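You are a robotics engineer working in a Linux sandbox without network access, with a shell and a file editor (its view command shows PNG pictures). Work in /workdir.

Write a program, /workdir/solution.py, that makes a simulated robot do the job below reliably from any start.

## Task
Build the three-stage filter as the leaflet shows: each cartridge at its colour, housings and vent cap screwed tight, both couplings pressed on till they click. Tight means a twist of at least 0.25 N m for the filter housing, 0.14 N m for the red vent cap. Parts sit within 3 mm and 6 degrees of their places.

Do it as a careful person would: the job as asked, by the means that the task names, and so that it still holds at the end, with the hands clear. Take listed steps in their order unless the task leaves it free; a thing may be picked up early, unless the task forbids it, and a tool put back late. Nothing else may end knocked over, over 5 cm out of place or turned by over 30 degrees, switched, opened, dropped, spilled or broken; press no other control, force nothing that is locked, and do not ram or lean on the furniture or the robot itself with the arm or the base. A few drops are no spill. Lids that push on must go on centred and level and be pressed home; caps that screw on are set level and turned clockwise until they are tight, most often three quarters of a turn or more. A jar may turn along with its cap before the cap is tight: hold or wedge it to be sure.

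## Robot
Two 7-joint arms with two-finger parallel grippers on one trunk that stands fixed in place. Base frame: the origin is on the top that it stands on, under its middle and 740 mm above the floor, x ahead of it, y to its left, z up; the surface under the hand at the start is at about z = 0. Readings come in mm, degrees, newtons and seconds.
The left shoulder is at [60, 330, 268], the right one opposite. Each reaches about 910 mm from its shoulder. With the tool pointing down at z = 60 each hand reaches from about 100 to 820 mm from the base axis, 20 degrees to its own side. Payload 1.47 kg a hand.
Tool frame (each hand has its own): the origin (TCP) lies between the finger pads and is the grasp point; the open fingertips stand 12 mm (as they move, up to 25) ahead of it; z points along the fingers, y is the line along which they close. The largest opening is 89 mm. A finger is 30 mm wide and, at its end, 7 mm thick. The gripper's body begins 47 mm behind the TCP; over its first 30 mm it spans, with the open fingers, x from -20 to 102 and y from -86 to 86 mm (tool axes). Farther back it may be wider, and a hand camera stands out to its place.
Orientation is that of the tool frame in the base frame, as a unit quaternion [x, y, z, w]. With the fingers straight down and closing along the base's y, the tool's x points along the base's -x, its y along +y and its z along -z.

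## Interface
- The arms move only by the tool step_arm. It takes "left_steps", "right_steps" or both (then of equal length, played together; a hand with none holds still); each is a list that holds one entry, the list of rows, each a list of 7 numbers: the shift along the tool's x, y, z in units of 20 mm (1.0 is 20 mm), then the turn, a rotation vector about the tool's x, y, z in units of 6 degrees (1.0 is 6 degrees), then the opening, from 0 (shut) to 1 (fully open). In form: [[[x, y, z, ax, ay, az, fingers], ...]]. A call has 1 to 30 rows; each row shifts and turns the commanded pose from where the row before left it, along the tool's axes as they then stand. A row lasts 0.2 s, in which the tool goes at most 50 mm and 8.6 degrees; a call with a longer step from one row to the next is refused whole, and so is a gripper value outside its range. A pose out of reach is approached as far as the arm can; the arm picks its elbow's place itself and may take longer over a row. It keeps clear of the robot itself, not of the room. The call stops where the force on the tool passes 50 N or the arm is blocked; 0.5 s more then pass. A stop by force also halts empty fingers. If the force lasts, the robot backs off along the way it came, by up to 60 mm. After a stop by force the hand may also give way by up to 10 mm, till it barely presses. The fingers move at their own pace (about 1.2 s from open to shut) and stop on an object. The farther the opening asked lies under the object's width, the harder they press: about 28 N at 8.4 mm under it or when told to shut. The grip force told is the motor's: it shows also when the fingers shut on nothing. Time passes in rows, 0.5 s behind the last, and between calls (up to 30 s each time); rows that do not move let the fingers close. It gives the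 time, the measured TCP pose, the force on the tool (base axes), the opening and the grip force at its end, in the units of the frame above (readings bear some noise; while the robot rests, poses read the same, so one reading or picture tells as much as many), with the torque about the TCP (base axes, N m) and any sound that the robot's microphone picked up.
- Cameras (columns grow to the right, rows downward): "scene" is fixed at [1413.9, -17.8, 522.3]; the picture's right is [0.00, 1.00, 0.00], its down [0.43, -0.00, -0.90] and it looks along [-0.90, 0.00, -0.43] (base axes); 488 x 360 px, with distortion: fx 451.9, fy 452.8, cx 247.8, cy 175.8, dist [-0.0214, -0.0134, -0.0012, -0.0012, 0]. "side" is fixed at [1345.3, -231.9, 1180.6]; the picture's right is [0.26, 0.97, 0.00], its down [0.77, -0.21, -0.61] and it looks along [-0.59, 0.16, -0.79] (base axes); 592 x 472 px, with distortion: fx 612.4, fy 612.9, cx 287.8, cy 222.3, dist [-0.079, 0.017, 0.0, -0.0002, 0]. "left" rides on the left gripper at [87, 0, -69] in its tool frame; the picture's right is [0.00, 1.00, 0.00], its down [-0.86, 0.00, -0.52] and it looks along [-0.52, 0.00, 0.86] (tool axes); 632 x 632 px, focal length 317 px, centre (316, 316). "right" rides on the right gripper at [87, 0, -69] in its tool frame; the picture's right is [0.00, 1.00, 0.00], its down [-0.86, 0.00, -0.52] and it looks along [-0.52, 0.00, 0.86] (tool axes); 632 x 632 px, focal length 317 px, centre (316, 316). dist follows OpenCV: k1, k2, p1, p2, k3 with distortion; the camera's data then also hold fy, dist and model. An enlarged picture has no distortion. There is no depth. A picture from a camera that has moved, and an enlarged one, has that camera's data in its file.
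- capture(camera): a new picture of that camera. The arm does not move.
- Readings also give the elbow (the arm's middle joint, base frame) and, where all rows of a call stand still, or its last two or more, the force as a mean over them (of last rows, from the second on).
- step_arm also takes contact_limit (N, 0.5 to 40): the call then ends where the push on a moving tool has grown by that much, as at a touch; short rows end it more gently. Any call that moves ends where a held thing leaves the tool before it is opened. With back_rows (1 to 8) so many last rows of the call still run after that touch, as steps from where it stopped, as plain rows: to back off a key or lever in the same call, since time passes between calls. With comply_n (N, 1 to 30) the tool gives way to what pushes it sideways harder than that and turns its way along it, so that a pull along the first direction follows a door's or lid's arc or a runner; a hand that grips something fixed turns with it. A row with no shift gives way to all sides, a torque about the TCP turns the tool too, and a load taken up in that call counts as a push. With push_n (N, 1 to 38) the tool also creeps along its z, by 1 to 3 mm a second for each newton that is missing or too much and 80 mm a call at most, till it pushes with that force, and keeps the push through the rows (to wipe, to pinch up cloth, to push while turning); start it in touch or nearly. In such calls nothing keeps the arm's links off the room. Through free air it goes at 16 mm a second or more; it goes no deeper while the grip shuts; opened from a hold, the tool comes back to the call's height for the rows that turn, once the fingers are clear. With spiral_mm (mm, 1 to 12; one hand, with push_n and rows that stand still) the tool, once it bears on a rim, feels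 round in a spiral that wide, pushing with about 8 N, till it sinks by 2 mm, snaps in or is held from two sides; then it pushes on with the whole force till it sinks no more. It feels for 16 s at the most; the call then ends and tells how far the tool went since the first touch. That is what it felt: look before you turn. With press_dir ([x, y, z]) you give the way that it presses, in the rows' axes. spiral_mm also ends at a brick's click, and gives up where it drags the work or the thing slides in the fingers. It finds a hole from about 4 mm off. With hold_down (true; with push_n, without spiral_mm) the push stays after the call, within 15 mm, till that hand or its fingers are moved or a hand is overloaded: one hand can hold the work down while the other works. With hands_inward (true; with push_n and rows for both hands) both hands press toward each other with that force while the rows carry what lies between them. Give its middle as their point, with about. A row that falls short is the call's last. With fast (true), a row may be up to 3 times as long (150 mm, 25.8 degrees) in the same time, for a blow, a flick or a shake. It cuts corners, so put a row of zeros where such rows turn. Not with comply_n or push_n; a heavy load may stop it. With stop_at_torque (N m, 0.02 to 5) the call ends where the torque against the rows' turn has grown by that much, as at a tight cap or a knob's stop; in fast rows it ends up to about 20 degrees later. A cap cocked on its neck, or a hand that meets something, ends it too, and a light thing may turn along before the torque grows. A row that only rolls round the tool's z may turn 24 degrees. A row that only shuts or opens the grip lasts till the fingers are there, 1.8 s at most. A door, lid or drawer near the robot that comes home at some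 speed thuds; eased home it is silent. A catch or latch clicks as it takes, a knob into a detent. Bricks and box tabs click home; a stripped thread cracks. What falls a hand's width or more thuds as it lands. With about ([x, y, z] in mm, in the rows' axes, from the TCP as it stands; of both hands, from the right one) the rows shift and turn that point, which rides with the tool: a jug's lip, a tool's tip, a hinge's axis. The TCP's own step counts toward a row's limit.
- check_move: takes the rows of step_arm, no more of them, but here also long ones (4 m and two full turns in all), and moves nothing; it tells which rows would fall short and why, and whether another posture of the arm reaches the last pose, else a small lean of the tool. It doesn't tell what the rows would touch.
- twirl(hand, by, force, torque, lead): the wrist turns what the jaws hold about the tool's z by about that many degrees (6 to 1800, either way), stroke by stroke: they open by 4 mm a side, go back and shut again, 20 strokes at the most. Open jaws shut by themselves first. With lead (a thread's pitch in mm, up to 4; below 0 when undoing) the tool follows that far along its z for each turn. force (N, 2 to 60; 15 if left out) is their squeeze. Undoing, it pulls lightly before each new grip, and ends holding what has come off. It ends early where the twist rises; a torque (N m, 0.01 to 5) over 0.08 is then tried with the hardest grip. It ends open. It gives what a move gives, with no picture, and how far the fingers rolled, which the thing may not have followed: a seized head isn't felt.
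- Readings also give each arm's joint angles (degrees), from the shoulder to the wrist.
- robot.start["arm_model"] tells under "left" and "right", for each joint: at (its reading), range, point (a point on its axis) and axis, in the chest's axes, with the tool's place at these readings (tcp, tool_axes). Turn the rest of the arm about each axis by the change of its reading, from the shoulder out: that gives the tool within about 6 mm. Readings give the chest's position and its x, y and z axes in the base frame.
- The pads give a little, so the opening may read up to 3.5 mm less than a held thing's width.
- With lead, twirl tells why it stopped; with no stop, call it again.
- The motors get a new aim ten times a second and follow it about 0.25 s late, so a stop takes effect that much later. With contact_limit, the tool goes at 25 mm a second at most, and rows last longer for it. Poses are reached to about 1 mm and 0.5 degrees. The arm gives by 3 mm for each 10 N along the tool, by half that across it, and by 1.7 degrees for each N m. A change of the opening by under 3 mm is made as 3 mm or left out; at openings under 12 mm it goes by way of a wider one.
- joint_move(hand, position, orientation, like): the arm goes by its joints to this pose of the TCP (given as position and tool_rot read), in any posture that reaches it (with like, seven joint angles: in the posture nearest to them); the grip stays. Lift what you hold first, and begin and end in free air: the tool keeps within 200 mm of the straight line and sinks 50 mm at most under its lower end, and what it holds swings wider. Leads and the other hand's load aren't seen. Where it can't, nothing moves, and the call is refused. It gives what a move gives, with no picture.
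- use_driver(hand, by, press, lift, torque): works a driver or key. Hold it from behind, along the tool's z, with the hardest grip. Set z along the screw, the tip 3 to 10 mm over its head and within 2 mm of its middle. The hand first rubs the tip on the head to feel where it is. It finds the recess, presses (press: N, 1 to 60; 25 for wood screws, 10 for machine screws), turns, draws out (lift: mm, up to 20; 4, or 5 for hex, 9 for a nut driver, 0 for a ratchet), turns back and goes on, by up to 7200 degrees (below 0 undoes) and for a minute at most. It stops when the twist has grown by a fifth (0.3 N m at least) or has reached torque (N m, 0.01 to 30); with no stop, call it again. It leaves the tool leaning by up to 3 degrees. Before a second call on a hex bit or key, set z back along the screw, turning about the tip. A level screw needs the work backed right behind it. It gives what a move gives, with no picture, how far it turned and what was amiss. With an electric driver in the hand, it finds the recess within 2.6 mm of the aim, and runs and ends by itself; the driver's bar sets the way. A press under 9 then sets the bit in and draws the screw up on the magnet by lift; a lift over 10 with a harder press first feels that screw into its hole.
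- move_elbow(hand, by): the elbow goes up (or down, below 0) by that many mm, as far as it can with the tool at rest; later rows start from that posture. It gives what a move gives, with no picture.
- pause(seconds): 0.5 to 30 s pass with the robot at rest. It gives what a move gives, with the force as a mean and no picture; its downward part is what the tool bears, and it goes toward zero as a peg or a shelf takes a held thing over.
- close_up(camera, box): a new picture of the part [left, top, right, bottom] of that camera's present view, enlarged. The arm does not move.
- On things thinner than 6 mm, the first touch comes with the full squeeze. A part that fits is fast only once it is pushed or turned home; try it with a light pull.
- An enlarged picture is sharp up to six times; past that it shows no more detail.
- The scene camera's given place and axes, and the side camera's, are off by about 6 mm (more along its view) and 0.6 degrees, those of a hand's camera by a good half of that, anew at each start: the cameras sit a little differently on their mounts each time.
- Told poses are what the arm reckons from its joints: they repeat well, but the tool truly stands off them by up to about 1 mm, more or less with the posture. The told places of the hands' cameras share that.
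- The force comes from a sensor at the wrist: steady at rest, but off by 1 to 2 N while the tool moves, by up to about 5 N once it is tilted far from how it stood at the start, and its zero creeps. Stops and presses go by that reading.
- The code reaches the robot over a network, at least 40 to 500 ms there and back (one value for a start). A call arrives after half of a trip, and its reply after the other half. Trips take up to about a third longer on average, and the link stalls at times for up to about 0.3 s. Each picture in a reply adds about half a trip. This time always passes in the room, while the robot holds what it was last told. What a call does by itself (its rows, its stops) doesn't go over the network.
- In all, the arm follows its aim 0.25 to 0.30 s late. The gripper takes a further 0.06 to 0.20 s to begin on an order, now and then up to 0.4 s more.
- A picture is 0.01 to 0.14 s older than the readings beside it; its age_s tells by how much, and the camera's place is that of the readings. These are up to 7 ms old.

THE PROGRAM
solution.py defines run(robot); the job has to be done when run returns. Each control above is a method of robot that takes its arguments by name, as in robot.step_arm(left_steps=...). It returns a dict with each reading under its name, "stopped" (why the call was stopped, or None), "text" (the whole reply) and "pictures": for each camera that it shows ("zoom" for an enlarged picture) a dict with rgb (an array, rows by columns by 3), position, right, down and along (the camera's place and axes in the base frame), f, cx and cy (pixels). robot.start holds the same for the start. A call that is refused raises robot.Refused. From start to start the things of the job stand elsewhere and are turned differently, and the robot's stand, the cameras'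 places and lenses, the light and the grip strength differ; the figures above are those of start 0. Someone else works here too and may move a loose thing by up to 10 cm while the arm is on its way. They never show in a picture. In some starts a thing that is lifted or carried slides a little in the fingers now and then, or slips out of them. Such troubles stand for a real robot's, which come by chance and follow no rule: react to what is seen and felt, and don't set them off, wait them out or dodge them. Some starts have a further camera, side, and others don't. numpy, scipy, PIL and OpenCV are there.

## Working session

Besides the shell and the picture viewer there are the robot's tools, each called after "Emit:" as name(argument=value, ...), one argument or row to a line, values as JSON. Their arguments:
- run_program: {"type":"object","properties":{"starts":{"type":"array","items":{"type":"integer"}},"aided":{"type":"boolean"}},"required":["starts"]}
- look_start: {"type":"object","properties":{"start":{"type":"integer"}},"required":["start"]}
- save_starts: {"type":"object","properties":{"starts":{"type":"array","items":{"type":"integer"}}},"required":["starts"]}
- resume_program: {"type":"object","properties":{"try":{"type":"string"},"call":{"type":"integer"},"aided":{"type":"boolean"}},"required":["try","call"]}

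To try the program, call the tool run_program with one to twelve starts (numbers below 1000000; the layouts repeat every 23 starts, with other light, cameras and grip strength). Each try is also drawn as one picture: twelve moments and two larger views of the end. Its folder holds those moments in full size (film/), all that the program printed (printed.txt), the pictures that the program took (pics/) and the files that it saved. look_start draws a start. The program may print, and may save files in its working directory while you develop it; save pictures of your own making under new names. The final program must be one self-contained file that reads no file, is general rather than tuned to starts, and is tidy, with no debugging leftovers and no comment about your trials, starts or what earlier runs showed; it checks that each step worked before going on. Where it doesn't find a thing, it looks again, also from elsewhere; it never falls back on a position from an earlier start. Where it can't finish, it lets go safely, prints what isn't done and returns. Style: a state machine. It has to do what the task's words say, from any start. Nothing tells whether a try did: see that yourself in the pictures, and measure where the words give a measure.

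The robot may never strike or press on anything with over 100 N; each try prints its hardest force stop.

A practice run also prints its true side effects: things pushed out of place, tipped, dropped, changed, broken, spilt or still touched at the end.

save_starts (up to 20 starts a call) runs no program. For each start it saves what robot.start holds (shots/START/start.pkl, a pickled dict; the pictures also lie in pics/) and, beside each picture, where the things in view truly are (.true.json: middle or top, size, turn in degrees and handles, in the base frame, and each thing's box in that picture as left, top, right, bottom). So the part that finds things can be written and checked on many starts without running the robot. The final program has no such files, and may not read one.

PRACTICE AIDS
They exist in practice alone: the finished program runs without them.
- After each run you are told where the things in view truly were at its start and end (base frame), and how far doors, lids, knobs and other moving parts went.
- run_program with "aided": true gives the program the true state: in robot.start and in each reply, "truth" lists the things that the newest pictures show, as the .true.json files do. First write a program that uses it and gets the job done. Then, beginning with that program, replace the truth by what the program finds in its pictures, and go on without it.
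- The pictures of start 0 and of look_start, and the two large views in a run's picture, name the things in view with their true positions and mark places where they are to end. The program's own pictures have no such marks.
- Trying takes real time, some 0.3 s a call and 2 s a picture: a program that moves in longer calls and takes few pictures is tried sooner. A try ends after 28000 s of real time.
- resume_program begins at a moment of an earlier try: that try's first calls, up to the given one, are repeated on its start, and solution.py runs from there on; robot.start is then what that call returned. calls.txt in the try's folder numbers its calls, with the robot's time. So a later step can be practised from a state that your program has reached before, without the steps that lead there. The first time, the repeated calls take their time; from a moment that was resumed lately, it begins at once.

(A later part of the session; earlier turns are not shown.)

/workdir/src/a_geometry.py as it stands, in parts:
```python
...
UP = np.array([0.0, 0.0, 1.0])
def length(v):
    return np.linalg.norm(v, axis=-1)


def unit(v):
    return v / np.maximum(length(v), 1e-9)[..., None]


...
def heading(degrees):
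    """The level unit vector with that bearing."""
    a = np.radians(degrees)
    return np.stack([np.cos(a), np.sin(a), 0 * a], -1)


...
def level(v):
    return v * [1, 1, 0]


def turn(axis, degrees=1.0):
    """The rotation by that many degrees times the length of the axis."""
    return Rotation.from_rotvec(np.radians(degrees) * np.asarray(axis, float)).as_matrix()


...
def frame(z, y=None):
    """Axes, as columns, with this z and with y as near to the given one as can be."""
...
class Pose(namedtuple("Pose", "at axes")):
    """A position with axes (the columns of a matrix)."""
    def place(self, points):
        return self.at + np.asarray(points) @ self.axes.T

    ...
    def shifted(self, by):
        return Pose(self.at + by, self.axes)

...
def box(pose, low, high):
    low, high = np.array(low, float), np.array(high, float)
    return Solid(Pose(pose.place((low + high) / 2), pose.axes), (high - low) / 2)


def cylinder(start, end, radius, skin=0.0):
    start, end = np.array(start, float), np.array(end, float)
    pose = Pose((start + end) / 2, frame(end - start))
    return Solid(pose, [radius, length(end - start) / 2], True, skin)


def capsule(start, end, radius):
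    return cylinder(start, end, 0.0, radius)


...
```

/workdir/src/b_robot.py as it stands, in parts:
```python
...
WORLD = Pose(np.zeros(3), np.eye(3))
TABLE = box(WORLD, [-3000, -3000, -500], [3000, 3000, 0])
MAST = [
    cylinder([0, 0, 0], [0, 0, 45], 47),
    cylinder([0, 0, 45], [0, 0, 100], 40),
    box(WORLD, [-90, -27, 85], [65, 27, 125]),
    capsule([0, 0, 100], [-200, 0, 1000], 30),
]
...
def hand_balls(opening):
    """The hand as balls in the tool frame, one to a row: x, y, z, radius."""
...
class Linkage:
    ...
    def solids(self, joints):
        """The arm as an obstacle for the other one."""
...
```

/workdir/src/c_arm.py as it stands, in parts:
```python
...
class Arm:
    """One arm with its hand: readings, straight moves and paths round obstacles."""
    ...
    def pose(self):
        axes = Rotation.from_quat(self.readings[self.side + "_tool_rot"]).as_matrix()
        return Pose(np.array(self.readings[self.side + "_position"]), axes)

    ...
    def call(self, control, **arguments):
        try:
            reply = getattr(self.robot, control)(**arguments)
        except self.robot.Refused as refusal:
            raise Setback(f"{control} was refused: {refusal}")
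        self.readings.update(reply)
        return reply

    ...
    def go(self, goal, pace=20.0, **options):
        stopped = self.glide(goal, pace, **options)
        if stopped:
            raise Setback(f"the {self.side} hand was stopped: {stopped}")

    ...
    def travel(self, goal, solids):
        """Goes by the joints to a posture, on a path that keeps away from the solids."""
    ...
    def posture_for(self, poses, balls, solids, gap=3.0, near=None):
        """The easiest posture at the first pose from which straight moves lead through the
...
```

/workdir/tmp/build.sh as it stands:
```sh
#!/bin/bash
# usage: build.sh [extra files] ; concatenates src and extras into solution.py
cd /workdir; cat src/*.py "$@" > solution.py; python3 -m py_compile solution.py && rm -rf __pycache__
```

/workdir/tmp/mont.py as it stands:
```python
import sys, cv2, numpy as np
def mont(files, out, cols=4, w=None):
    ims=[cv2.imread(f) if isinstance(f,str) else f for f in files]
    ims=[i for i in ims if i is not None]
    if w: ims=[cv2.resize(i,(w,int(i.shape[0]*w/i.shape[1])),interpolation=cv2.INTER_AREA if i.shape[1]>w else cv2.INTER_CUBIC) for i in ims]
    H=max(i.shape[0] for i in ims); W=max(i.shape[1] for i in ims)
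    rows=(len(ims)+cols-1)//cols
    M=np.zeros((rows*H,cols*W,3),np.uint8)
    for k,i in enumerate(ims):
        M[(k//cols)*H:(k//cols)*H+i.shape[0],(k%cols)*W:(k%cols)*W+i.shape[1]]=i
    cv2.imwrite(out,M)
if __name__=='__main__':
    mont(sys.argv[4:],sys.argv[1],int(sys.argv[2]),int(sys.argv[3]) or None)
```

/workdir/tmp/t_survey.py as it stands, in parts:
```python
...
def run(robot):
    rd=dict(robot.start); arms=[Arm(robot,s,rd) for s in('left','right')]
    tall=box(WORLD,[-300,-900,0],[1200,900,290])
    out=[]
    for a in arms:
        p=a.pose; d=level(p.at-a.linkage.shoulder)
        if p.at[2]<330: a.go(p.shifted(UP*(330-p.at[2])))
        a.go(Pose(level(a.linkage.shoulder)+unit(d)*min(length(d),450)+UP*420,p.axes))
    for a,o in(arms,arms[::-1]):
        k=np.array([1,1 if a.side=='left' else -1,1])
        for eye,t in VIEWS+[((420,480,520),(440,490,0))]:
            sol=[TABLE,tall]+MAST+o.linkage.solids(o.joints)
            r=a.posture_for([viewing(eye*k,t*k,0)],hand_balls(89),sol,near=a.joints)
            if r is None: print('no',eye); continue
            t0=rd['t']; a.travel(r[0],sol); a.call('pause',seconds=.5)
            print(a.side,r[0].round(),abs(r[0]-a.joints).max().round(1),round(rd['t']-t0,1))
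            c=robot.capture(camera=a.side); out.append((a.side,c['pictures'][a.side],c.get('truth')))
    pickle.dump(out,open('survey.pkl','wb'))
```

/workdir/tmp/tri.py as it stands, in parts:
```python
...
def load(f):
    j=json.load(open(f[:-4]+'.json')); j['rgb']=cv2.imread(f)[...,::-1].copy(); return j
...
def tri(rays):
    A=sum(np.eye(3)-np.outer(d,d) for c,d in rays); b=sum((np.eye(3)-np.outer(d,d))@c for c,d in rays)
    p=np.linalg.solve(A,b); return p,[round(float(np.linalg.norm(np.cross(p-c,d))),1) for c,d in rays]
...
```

View /workdir/tmp/m1.png

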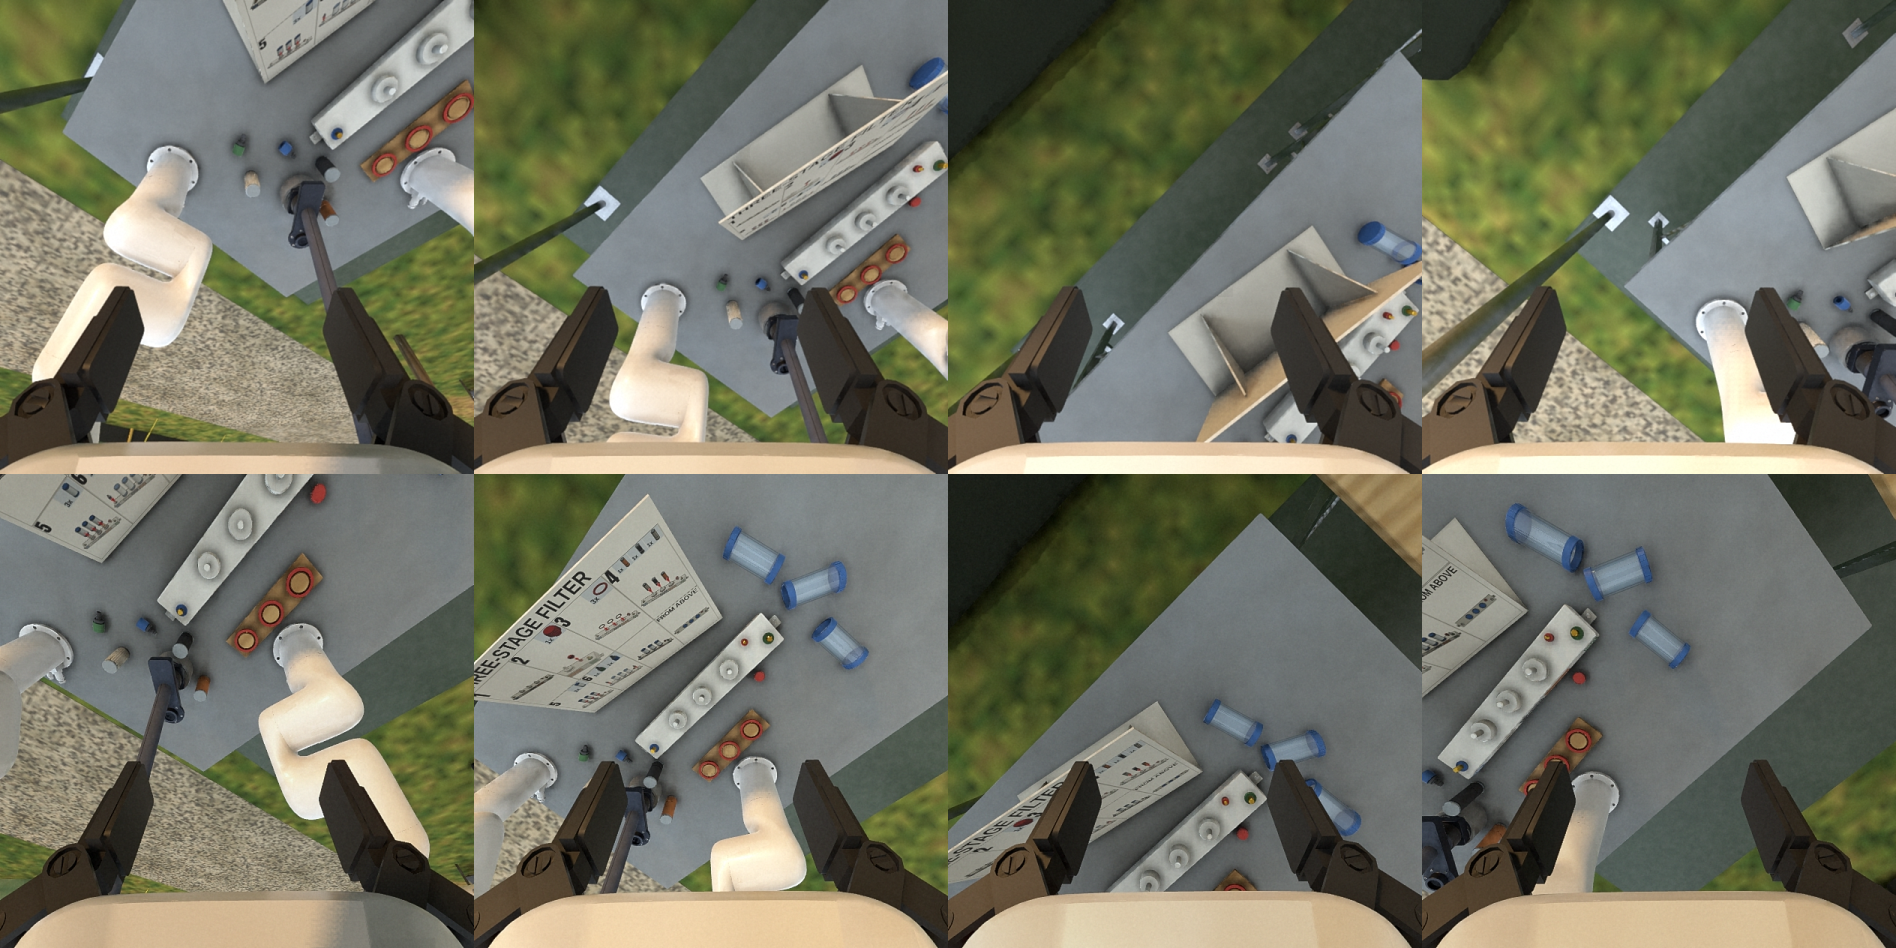

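```bash
cd /workdir; cat tmp/tri.py; python3 - <<'E'
import sys; sys.path.insert(0,'tmp')
import json,numpy as np,cv2
def ray(f,u,v):
    j=json.load(open(f)); d=np.array(j['along'])+np.array(j['right'])*(u-j['cx'])/j['f']+np.array(j['down'])*(v-j['cy'])/j['f']; return np.array(j['position']),d
o,d=ray('runs/027_start8/pics/020_left.json',190*632/474,212*632/474); print(o+d*(-740-o[2])/d[2])
o,d=ray('runs/027_start8/pics/020_left.json',204*632/474,288*632/474); print('table corner',o+d*(-o[2])/d[2])
E
python3 tmp/mont.py tmp/m1.png 4 474 $(ls runs/027_start15/pics/*.png | tail -8)
```

```text
import numpy as np, json, cv2, glob
np.set_printoptions(precision=1,suppress=True,linewidth=160)
def load(f):
    j=json.load(open(f[:-4]+'.json')); j['rgb']=cv2.imread(f)[...,::-1].copy(); return j
def ray(j,u,v):
    d=np.array(j['right'])*(u-j['cx'])/j['f']+np.array(j['down'])*(v-j['cy'])/j.get('fy',j['f'])+np.array(j['along'])
    return np.array(j['position']),d/np.linalg.norm(d)
def tri(rays):
    A=sum(np.eye(3)-np.outer(d,d) for c,d in rays); b=sum((np.eye(3)-np.outer(d,d))@c for c,d in rays)
    p=np.linalg.solve(A,b); return p,[round(float(np.linalg.norm(np.cross(p-c,d))),1) for c,d in rays]
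if __name__=='__main__':
    D='runs/006_start0/pics/'
    F={'green':{3:(440,163),4:(360,344),18:(393,331),19:(143,213),24:(91,218)},'vent':{9:(42,385),19:(363,286),24:(392,288),25:(68,321)},'p3':{9:(373,319),25:(384,380)},'p2':{10:(438,336),27:(418,384)},'p1':{13:(432,346),28:(447,386)},'blue':{14:(382,351),42:(361,447)}}
    for k,o in F.items():
        rs=[]
        for i,(u,v) in o.items():
            j=load(D+f'{i:03d}_zoom.png'); s=j['rgb'].shape[1]/480; rs.append(ray(j,u*s,v*s))
        print(k,*tri(rs))
    print(open(D+'019_zoom.json').read(),open(D+'017_right.json').read(), load(D+'019_zoom.png')['rgb'].shape)
[ 197.01128588  757.89422752 -740.        ]
table corner [141.49685009 569.75773343   0.        ]
```

View /workdir/tmp/m1.png

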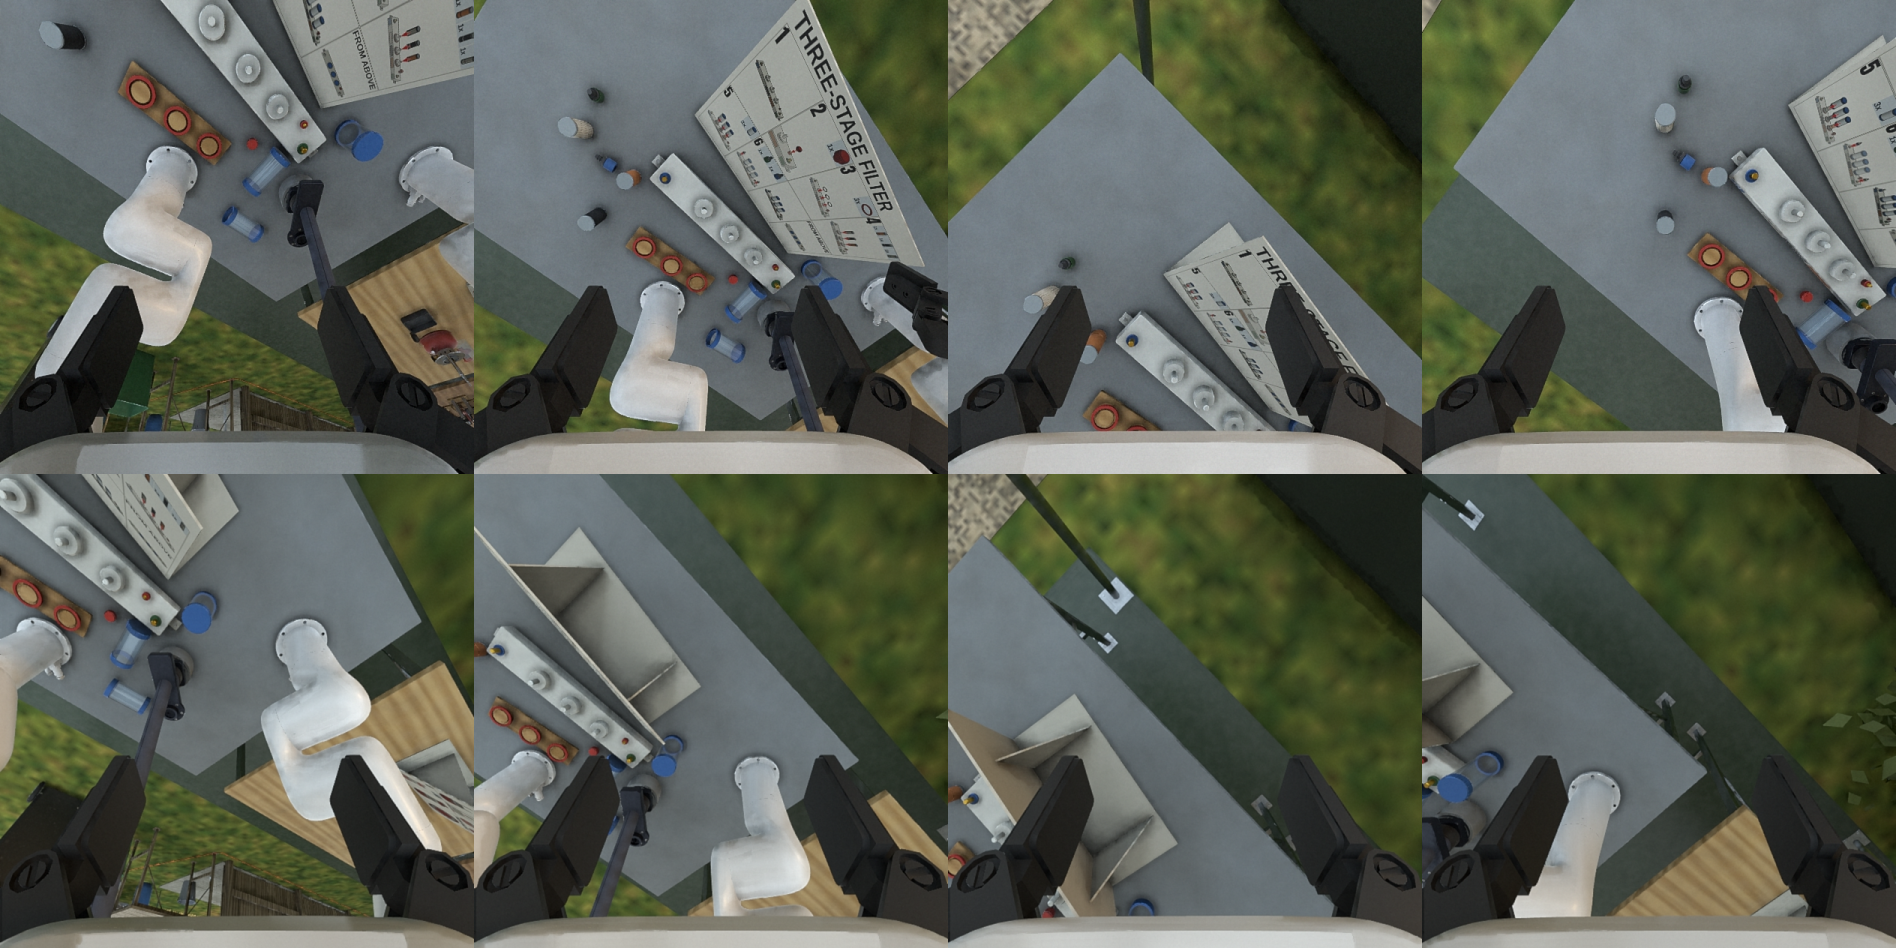

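```bash
cd /workdir; cat > tmp/t_mast.py <<'E'
LENS=np.array([87.,0,-69]); SIGHT=np.array([-np.sin(np.radians(13)),0,np.cos(np.radians(13))])
def viewing(eye,target,roll):
    eye=np.array(eye,float); axes=frame(np.array(target)-eye,heading(roll-90))@frame(SIGHT,[0,1,0]).T
    return Pose(eye-axes@LENS,axes)
def run(robot):
    rd=dict(robot.start); arms=[Arm(robot,s,rd) for s in('left','right')]
    t=[t for t in robot.start['truth'] if 'leaflet' in t['name']][0]
    lf=box(Pose(np.array(t['centre']),turn(UP,t['yaw'])),[-215,-105,-140],[215,105,140])
    low=box(WORLD,[-300,-900,0],[1200,900,100])
    for a in arms:
        p=a.pose; d=level(p.at-a.linkage.shoulder)
        if p.at[2]<330: a.go(p.shifted(UP*(330-p.at[2])))
        a.go(Pose(level(a.linkage.shoulder)+unit(d)*min(length(d),450)+UP*420,p.axes))
    for a,o in(arms,arms[::-1]):
        k=np.array([1,1 if a.side=='left' else -1,1])
        for eye,t,zs in [((250,260,330),(0,0,120),1),((330,60,400),(0,0,120),1),((-60,260,520),(0,0,100),1),((420,200,600),(-80,0,500),0),((450,400,520),(100,-330,300),0),((450,400,540),(460,400,0),0)]:
            sol=[TABLE,lf,low]+MAST+o.linkage.solids(o.joints)
            rs=[a.posture_for([viewing(eye*k,t*k,roll)],hand_balls(89),sol,gap=25,near=a.joints) for roll in range(0,360,30)]
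            rs=[r for r in rs if r]
            if not rs: print('no',eye); continue
            r=min(rs,key=lambda r:r[1])
            try: a.travel(r[0],sol)
            except Setback as e: print(e); continue
            a.call('pause',seconds=.5)
            if zs: robot.close_up(camera=a.side,box=[176,70,456,350])
            else: robot.capture(camera=a.side)
E
tmp/build.sh tmp/t_mast.py
```

```text
(no output)
```

Emit:
run_program(
  starts=[5],
  aided=true,
)

```text
start 5: the program ran to its end; ended at 79 s after 46 calls; force stops 0; side effects: none; picture: runs/028_start5/film.png
truly, at the start (base frame, mm): red seal ring middle [443.0, -125.0, 21.0], turned -7.0 degrees; white sediment cartridge middle [105.0, -130.0, 42.0], turned -20.0 degrees; red seal ring middle [528.0, -135.0, 21.0], turned -7.0 degrees; black carbon cartridge middle [353.0, -221.0, 42.0], turned 29.0 degrees; red seal ring middle [612.0, -145.0, 21.0], turned -7.0 degrees; orange ceramic cartridge middle [170.0, -238.0, 42.0], turned -85.0 degrees; filter housing middle [804.0, 76.0, 29.0], turned -170.0 degrees; filter housing middle [803.0, -53.0, 29.0], turned 113.0 degrees; filter housing middle [773.0, -190.0, 29.0], turned -78.0 degrees; blue hose coupling middle [190.0, -93.0, 13.0], turned -129.0 degrees; green hose coupling middle [285.0, -128.0, 13.0], turned -88.0 degrees; red vent cap middle [563.0, -276.0, 10.0], turned 7.0 degrees; filter leaflet middle [397.0, 146.0, 133.0], turned 5.0 degrees; seal board middle [528.0, -135.0, 11.0], turned -7.0 degrees
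truly, at the end (base frame, mm): red seal ring middle [443.0, -125.0, 21.0], turned -7.0 degrees; white sediment cartridge middle [105.0, -130.0, 42.0], turned -20.0 degrees; red seal ring middle [528.0, -135.0, 21.0], turned -7.0 degrees; black carbon cartridge middle [353.0, -221.0, 42.0], turned 29.0 degrees; red seal ring middle [612.0, -145.0, 21.0], turned -7.0 degrees; orange ceramic cartridge middle [170.0, -238.0, 42.0], turned -85.0 degrees; filter housing middle [804.0, 76.0, 29.0], turned -170.0 degrees; filter housing middle [803.0, -53.0, 29.0], turned 113.0 degrees; filter housing middle [773.0, -190.0, 29.0], turned -78.0 degrees; blue hose coupling middle [190.0, -93.0, 13.0], turned -129.0 degrees; green hose coupling middle [285.0, -128.0, 13.0], turned -88.0 degrees; red vent cap middle [563.0, -276.0, 10.0], turned 7.0 degrees
```

```bash
cd /workdir; cat runs/028_start5/printed.txt; ls runs/028_start5/pics/*.png | tail -12 | xargs -n1 basename | tr '\n' ' '; python3 tmp/mont.py tmp/m1.png 4 474 $(ls runs/028_start5/pics/*.png | tail -12)
```

```text
010_zoom.png 014_zoom.png 020_zoom.png 025_left.png 028_left.png 032_left.png 037_zoom.png 041_zoom.png 046_zoom.png 051_right.png 055_right.png 058_right.png 
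```

View /workdir/tmp/m1.png

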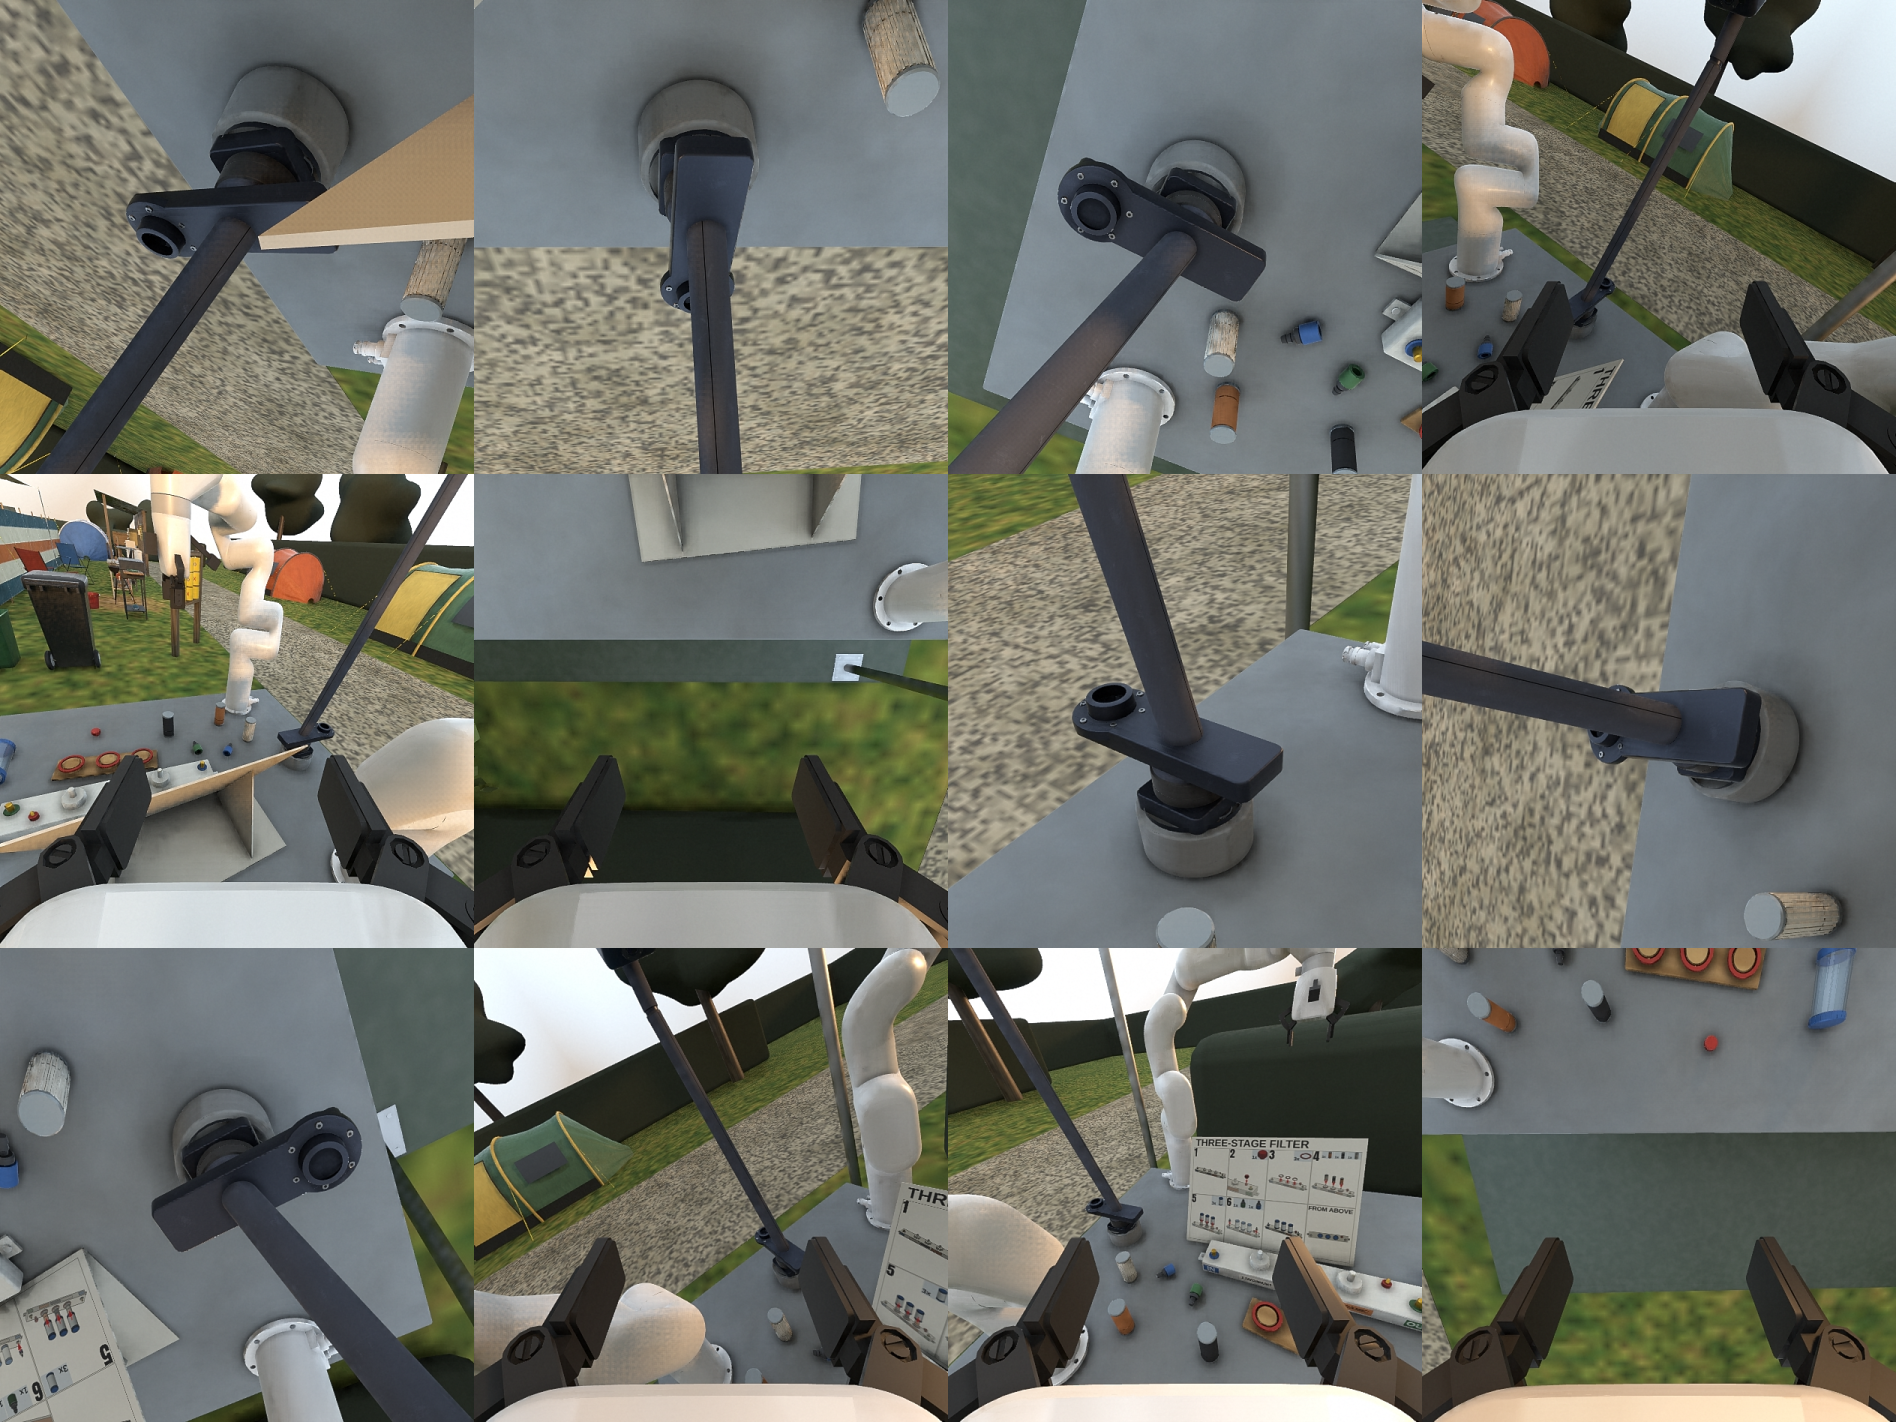

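```bash
cd /workdir; python3 - <<'E'
import sys; sys.path.insert(0,'tmp')
from tri import *
fs=sorted(glob.glob('runs/028_start5/pics/*.png'))[-12:]; J=[load(f) for f in fs]; k=632/474
R=lambda t,u,v:ray(J[t],u*k,v*k)
for n,o in dict(socket={0:(157,242),2:(147,216),6:(160,221),8:(321,215)},fr={1:(281,150),2:(292,301),6:(299,314),7:(323,294),8:(152,261)},fl={1:(208,148),2:(318,257),6:(335,276),7:(328,218),8:(183,303)}).items():
    print(n,*tri([R(t,*p) for t,p in o.items()]))
pl=[]
for t,a,b in((2,(230,245),(37,450)),(6,(232,264),(149,2)),(8,(238,247),(420,472)),(9,(311,297),(166,37)),(1,(235,230),(245,470)),(3,(172,295),(305,50))):
    o,d=R(t,*a);_,e=R(t,*b); n=np.cross(d,e); n/=np.linalg.norm(n); pl.append((n,n@o))
for z in(120,400,800):
    A=np.array([n[:2] for n,c in pl]);b=np.array([c-n[2]*z for n,c in pl]); x=np.linalg.lstsq(A,b,rcond=None)[0]; print(z,x,A@x-b)
o,d=R(5,374,194); print('awning',o+d*(-740-o[2])/d[2])
o,d=R(9,160,20); print('head',o+d*(-o[1])/d[1])
E
cat > tmp/wire.py <<'E'
import cv2,numpy as np
def solid_points(s):
    from itertools import product
    if s.is_round:
        a=np.linspace(0,2*np.pi,24,endpoint=False); P=np.array([[s.half[0]*np.cos(t),s.half[0]*np.sin(t),z*s.half[1]] for t in a for z in(-1,1)])
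    else: P=np.array(list(product(*[(-h,h) for h in s.half])))
    P=s.pose.place(P)
    if s.skin:
        d=np.random.default_rng(0).normal(size=(200,3)); d/=np.linalg.norm(d,axis=1)[:,None]; P=(np.unique(P.round(2),axis=0)[:,None]+d*s.skin).reshape(-1,3)
    return P
def draw(j,sets,col=(0,255,255),im=None):
    im=j['rgb'][...,::-1].copy() if im is None else im
    for P in sets:
        Y=(P-np.array(j['position']))@np.array([j['right'],j['down'],j['along']]).T; Y=Y[Y[:,2]>10]
        if len(Y)<3: continue
        px=Y[:,:2]/Y[:,2:]*j['f']+[j['cx']-.5,j['cy']-.5]
        cv2.polylines(im,[(cv2.convexHull(np.clip(px,-2e4,2e4).astype(np.float32))*16).astype(np.int32)],True,col,1,cv2.LINE_AA,4)
    return im
E
```

```text
socket [-77.3  -1.1 121.9] [3.6, 2.4, 5.1, 4.1]
fr [ 73.5 -25.7 104. ] [4.1, 2.9, 2.8, 6.7, 5.2]
fl [ 70.3  25.1 104.4] [0.6, 2.4, 3.2, 4.3, 7.0]
120 [-7.7  5.8] [ 1.3  6.6 -4.1 -2.6  5.3 -8. ]
400 [-81.1   7.5] [-3.5  4.6 -7.9  0.9  1.2 -3.7]
800 [-185.8    9.7] [-10.5   1.6 -13.2   5.8  -4.7   2.5]
awning [-246.2  579.1 -740. ]
head [-155.6    0.   785.8]
```

```bash
cd /workdir; python3 - <<'E'
import sys; sys.path.insert(0,'tmp')
from tri import *
from scipy.spatial.transform import Rotation as Rot
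k=632/474
def go(run,c,yaw,pts):
    J=[load(f) for f in sorted(glob.glob(f'runs/{run}/pics/*.png'))[-8:]]; M=Rot.from_euler('z',yaw,degrees=True).as_matrix()
    for n,t,u,v,z in pts:
        o,d=ray(J[t],u*k,v*k); p=o+d*(z-o[2])/d[2]; print(n,(p-c)@M)
go('027_start8',np.array([449,-4,0]),-55,[('TR',5,174,20,264),('BR',5,248,143,3),('BL',5,123,238,3),('base',1,388,66,2),('base',1,226,176,2),('BL',1,271,238,2),('g',1,357,93,3),('g',1,259,159,3),('TL',1,245,221,264),('base',2,364,226,2),('base',2,221,331,2),('g',2,342,251,3),('g',2,255,313,3)])
go('027_start15',np.array([430,28,0]),-144,[('TR',1,449,265,264),('BR',1,312,256,3),('BL',1,222,116,3),('TL',2,314,237,264),('BL',2,217,271,3),('base',2,282,223,2),('base',5,108,54,2),('base',5,227,212,2),('g',5,131,95,3),('g',5,199,188,3)])
J=[load(f) for f in sorted(glob.glob(f'runs/027_start15/pics/*.png'))[-8:]]; M=Rot.from_euler('z',-144,degrees=True).as_matrix()
p,e=tri([ray(J[5],38*k,91*k),ray(J[6],40*k,287*k)]); print('gusset top',(p-[430,28,0])@M,e)
E
```

```text
TR [204.   48.9 264. ]
BR [201.2 -97.    3. ]
BL [-210.5 -100.1    3. ]
base [208.7  87.5   2. ]
base [-209.9  100.9    2. ]
BL [-205.9  -98.2    2. ]
g [130.3  79.5   3. ]
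g [-123.3   87.9    3. ]
TL [-210.9   56.4  264. ]
base [205.4  90.4   2. ]
base [-210.7   97.9    2. ]
g [126.6  75.    3. ]
g [-124.3   83.5    3. ]
TR [200.6  48.  264. ]
BR [ 211.5 -109.3    3. ]
BL [-209.3 -101.7    3. ]
TL [-211.    47.9  264. ]
BL [-214.9  -94.9    3. ]
base [-210.5   89.9    2. ]
base [-213.5   97.9    2. ]
base [205.6  99.5   2. ]
g [-129.4   84.2    3. ]
g [116.7  79.3   3. ]
gusset top [-125.7   31.4  222.1] [5.6, 5.6]
```

```bash
cd /workdir; python3 - <<'E'
import re
s=open('src/b_robot.py').read()
s=s.replace('''    box(WORLD, [-90, -27, 85], [65, 27, 125]),
    capsule([0, 0, 100], [-200, 0, 1000], 30),''','''    box(WORLD, [-80, -27, 85], [75, 27, 107]),
    cylinder([-77, 0, 85], [-77, 0, 124], 33),
    capsule([-3, 0, 100], [-186, 0, 800], 20),
    capsule([-170, 0, 850], [-170, 0, 1100], 100),''')
open('src/b_robot.py','w').write(s)
s=open('tmp/t_survey.py').read()
s=s.replace('((420,480,520),(440,490,0))','((420,500,560),(430,430,0))').replace('''            print(a.side,r[0].round(),abs(r[0]-a.joints).max().round(1),round(rd['t']-t0,1))\n''','')
s=s.replace("out.append((a.side,c['pictures'][a.side],c.get('truth')))","out.append((a.side,c['pictures'][a.side],c.get('truth'),{k:v for k,v in rd.items() if k not in('pictures','truth')}))")
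open('tmp/t_survey.py','w').write(s)
E
tmp/build.sh tmp/t_survey.py
```

```text
(no output)
```

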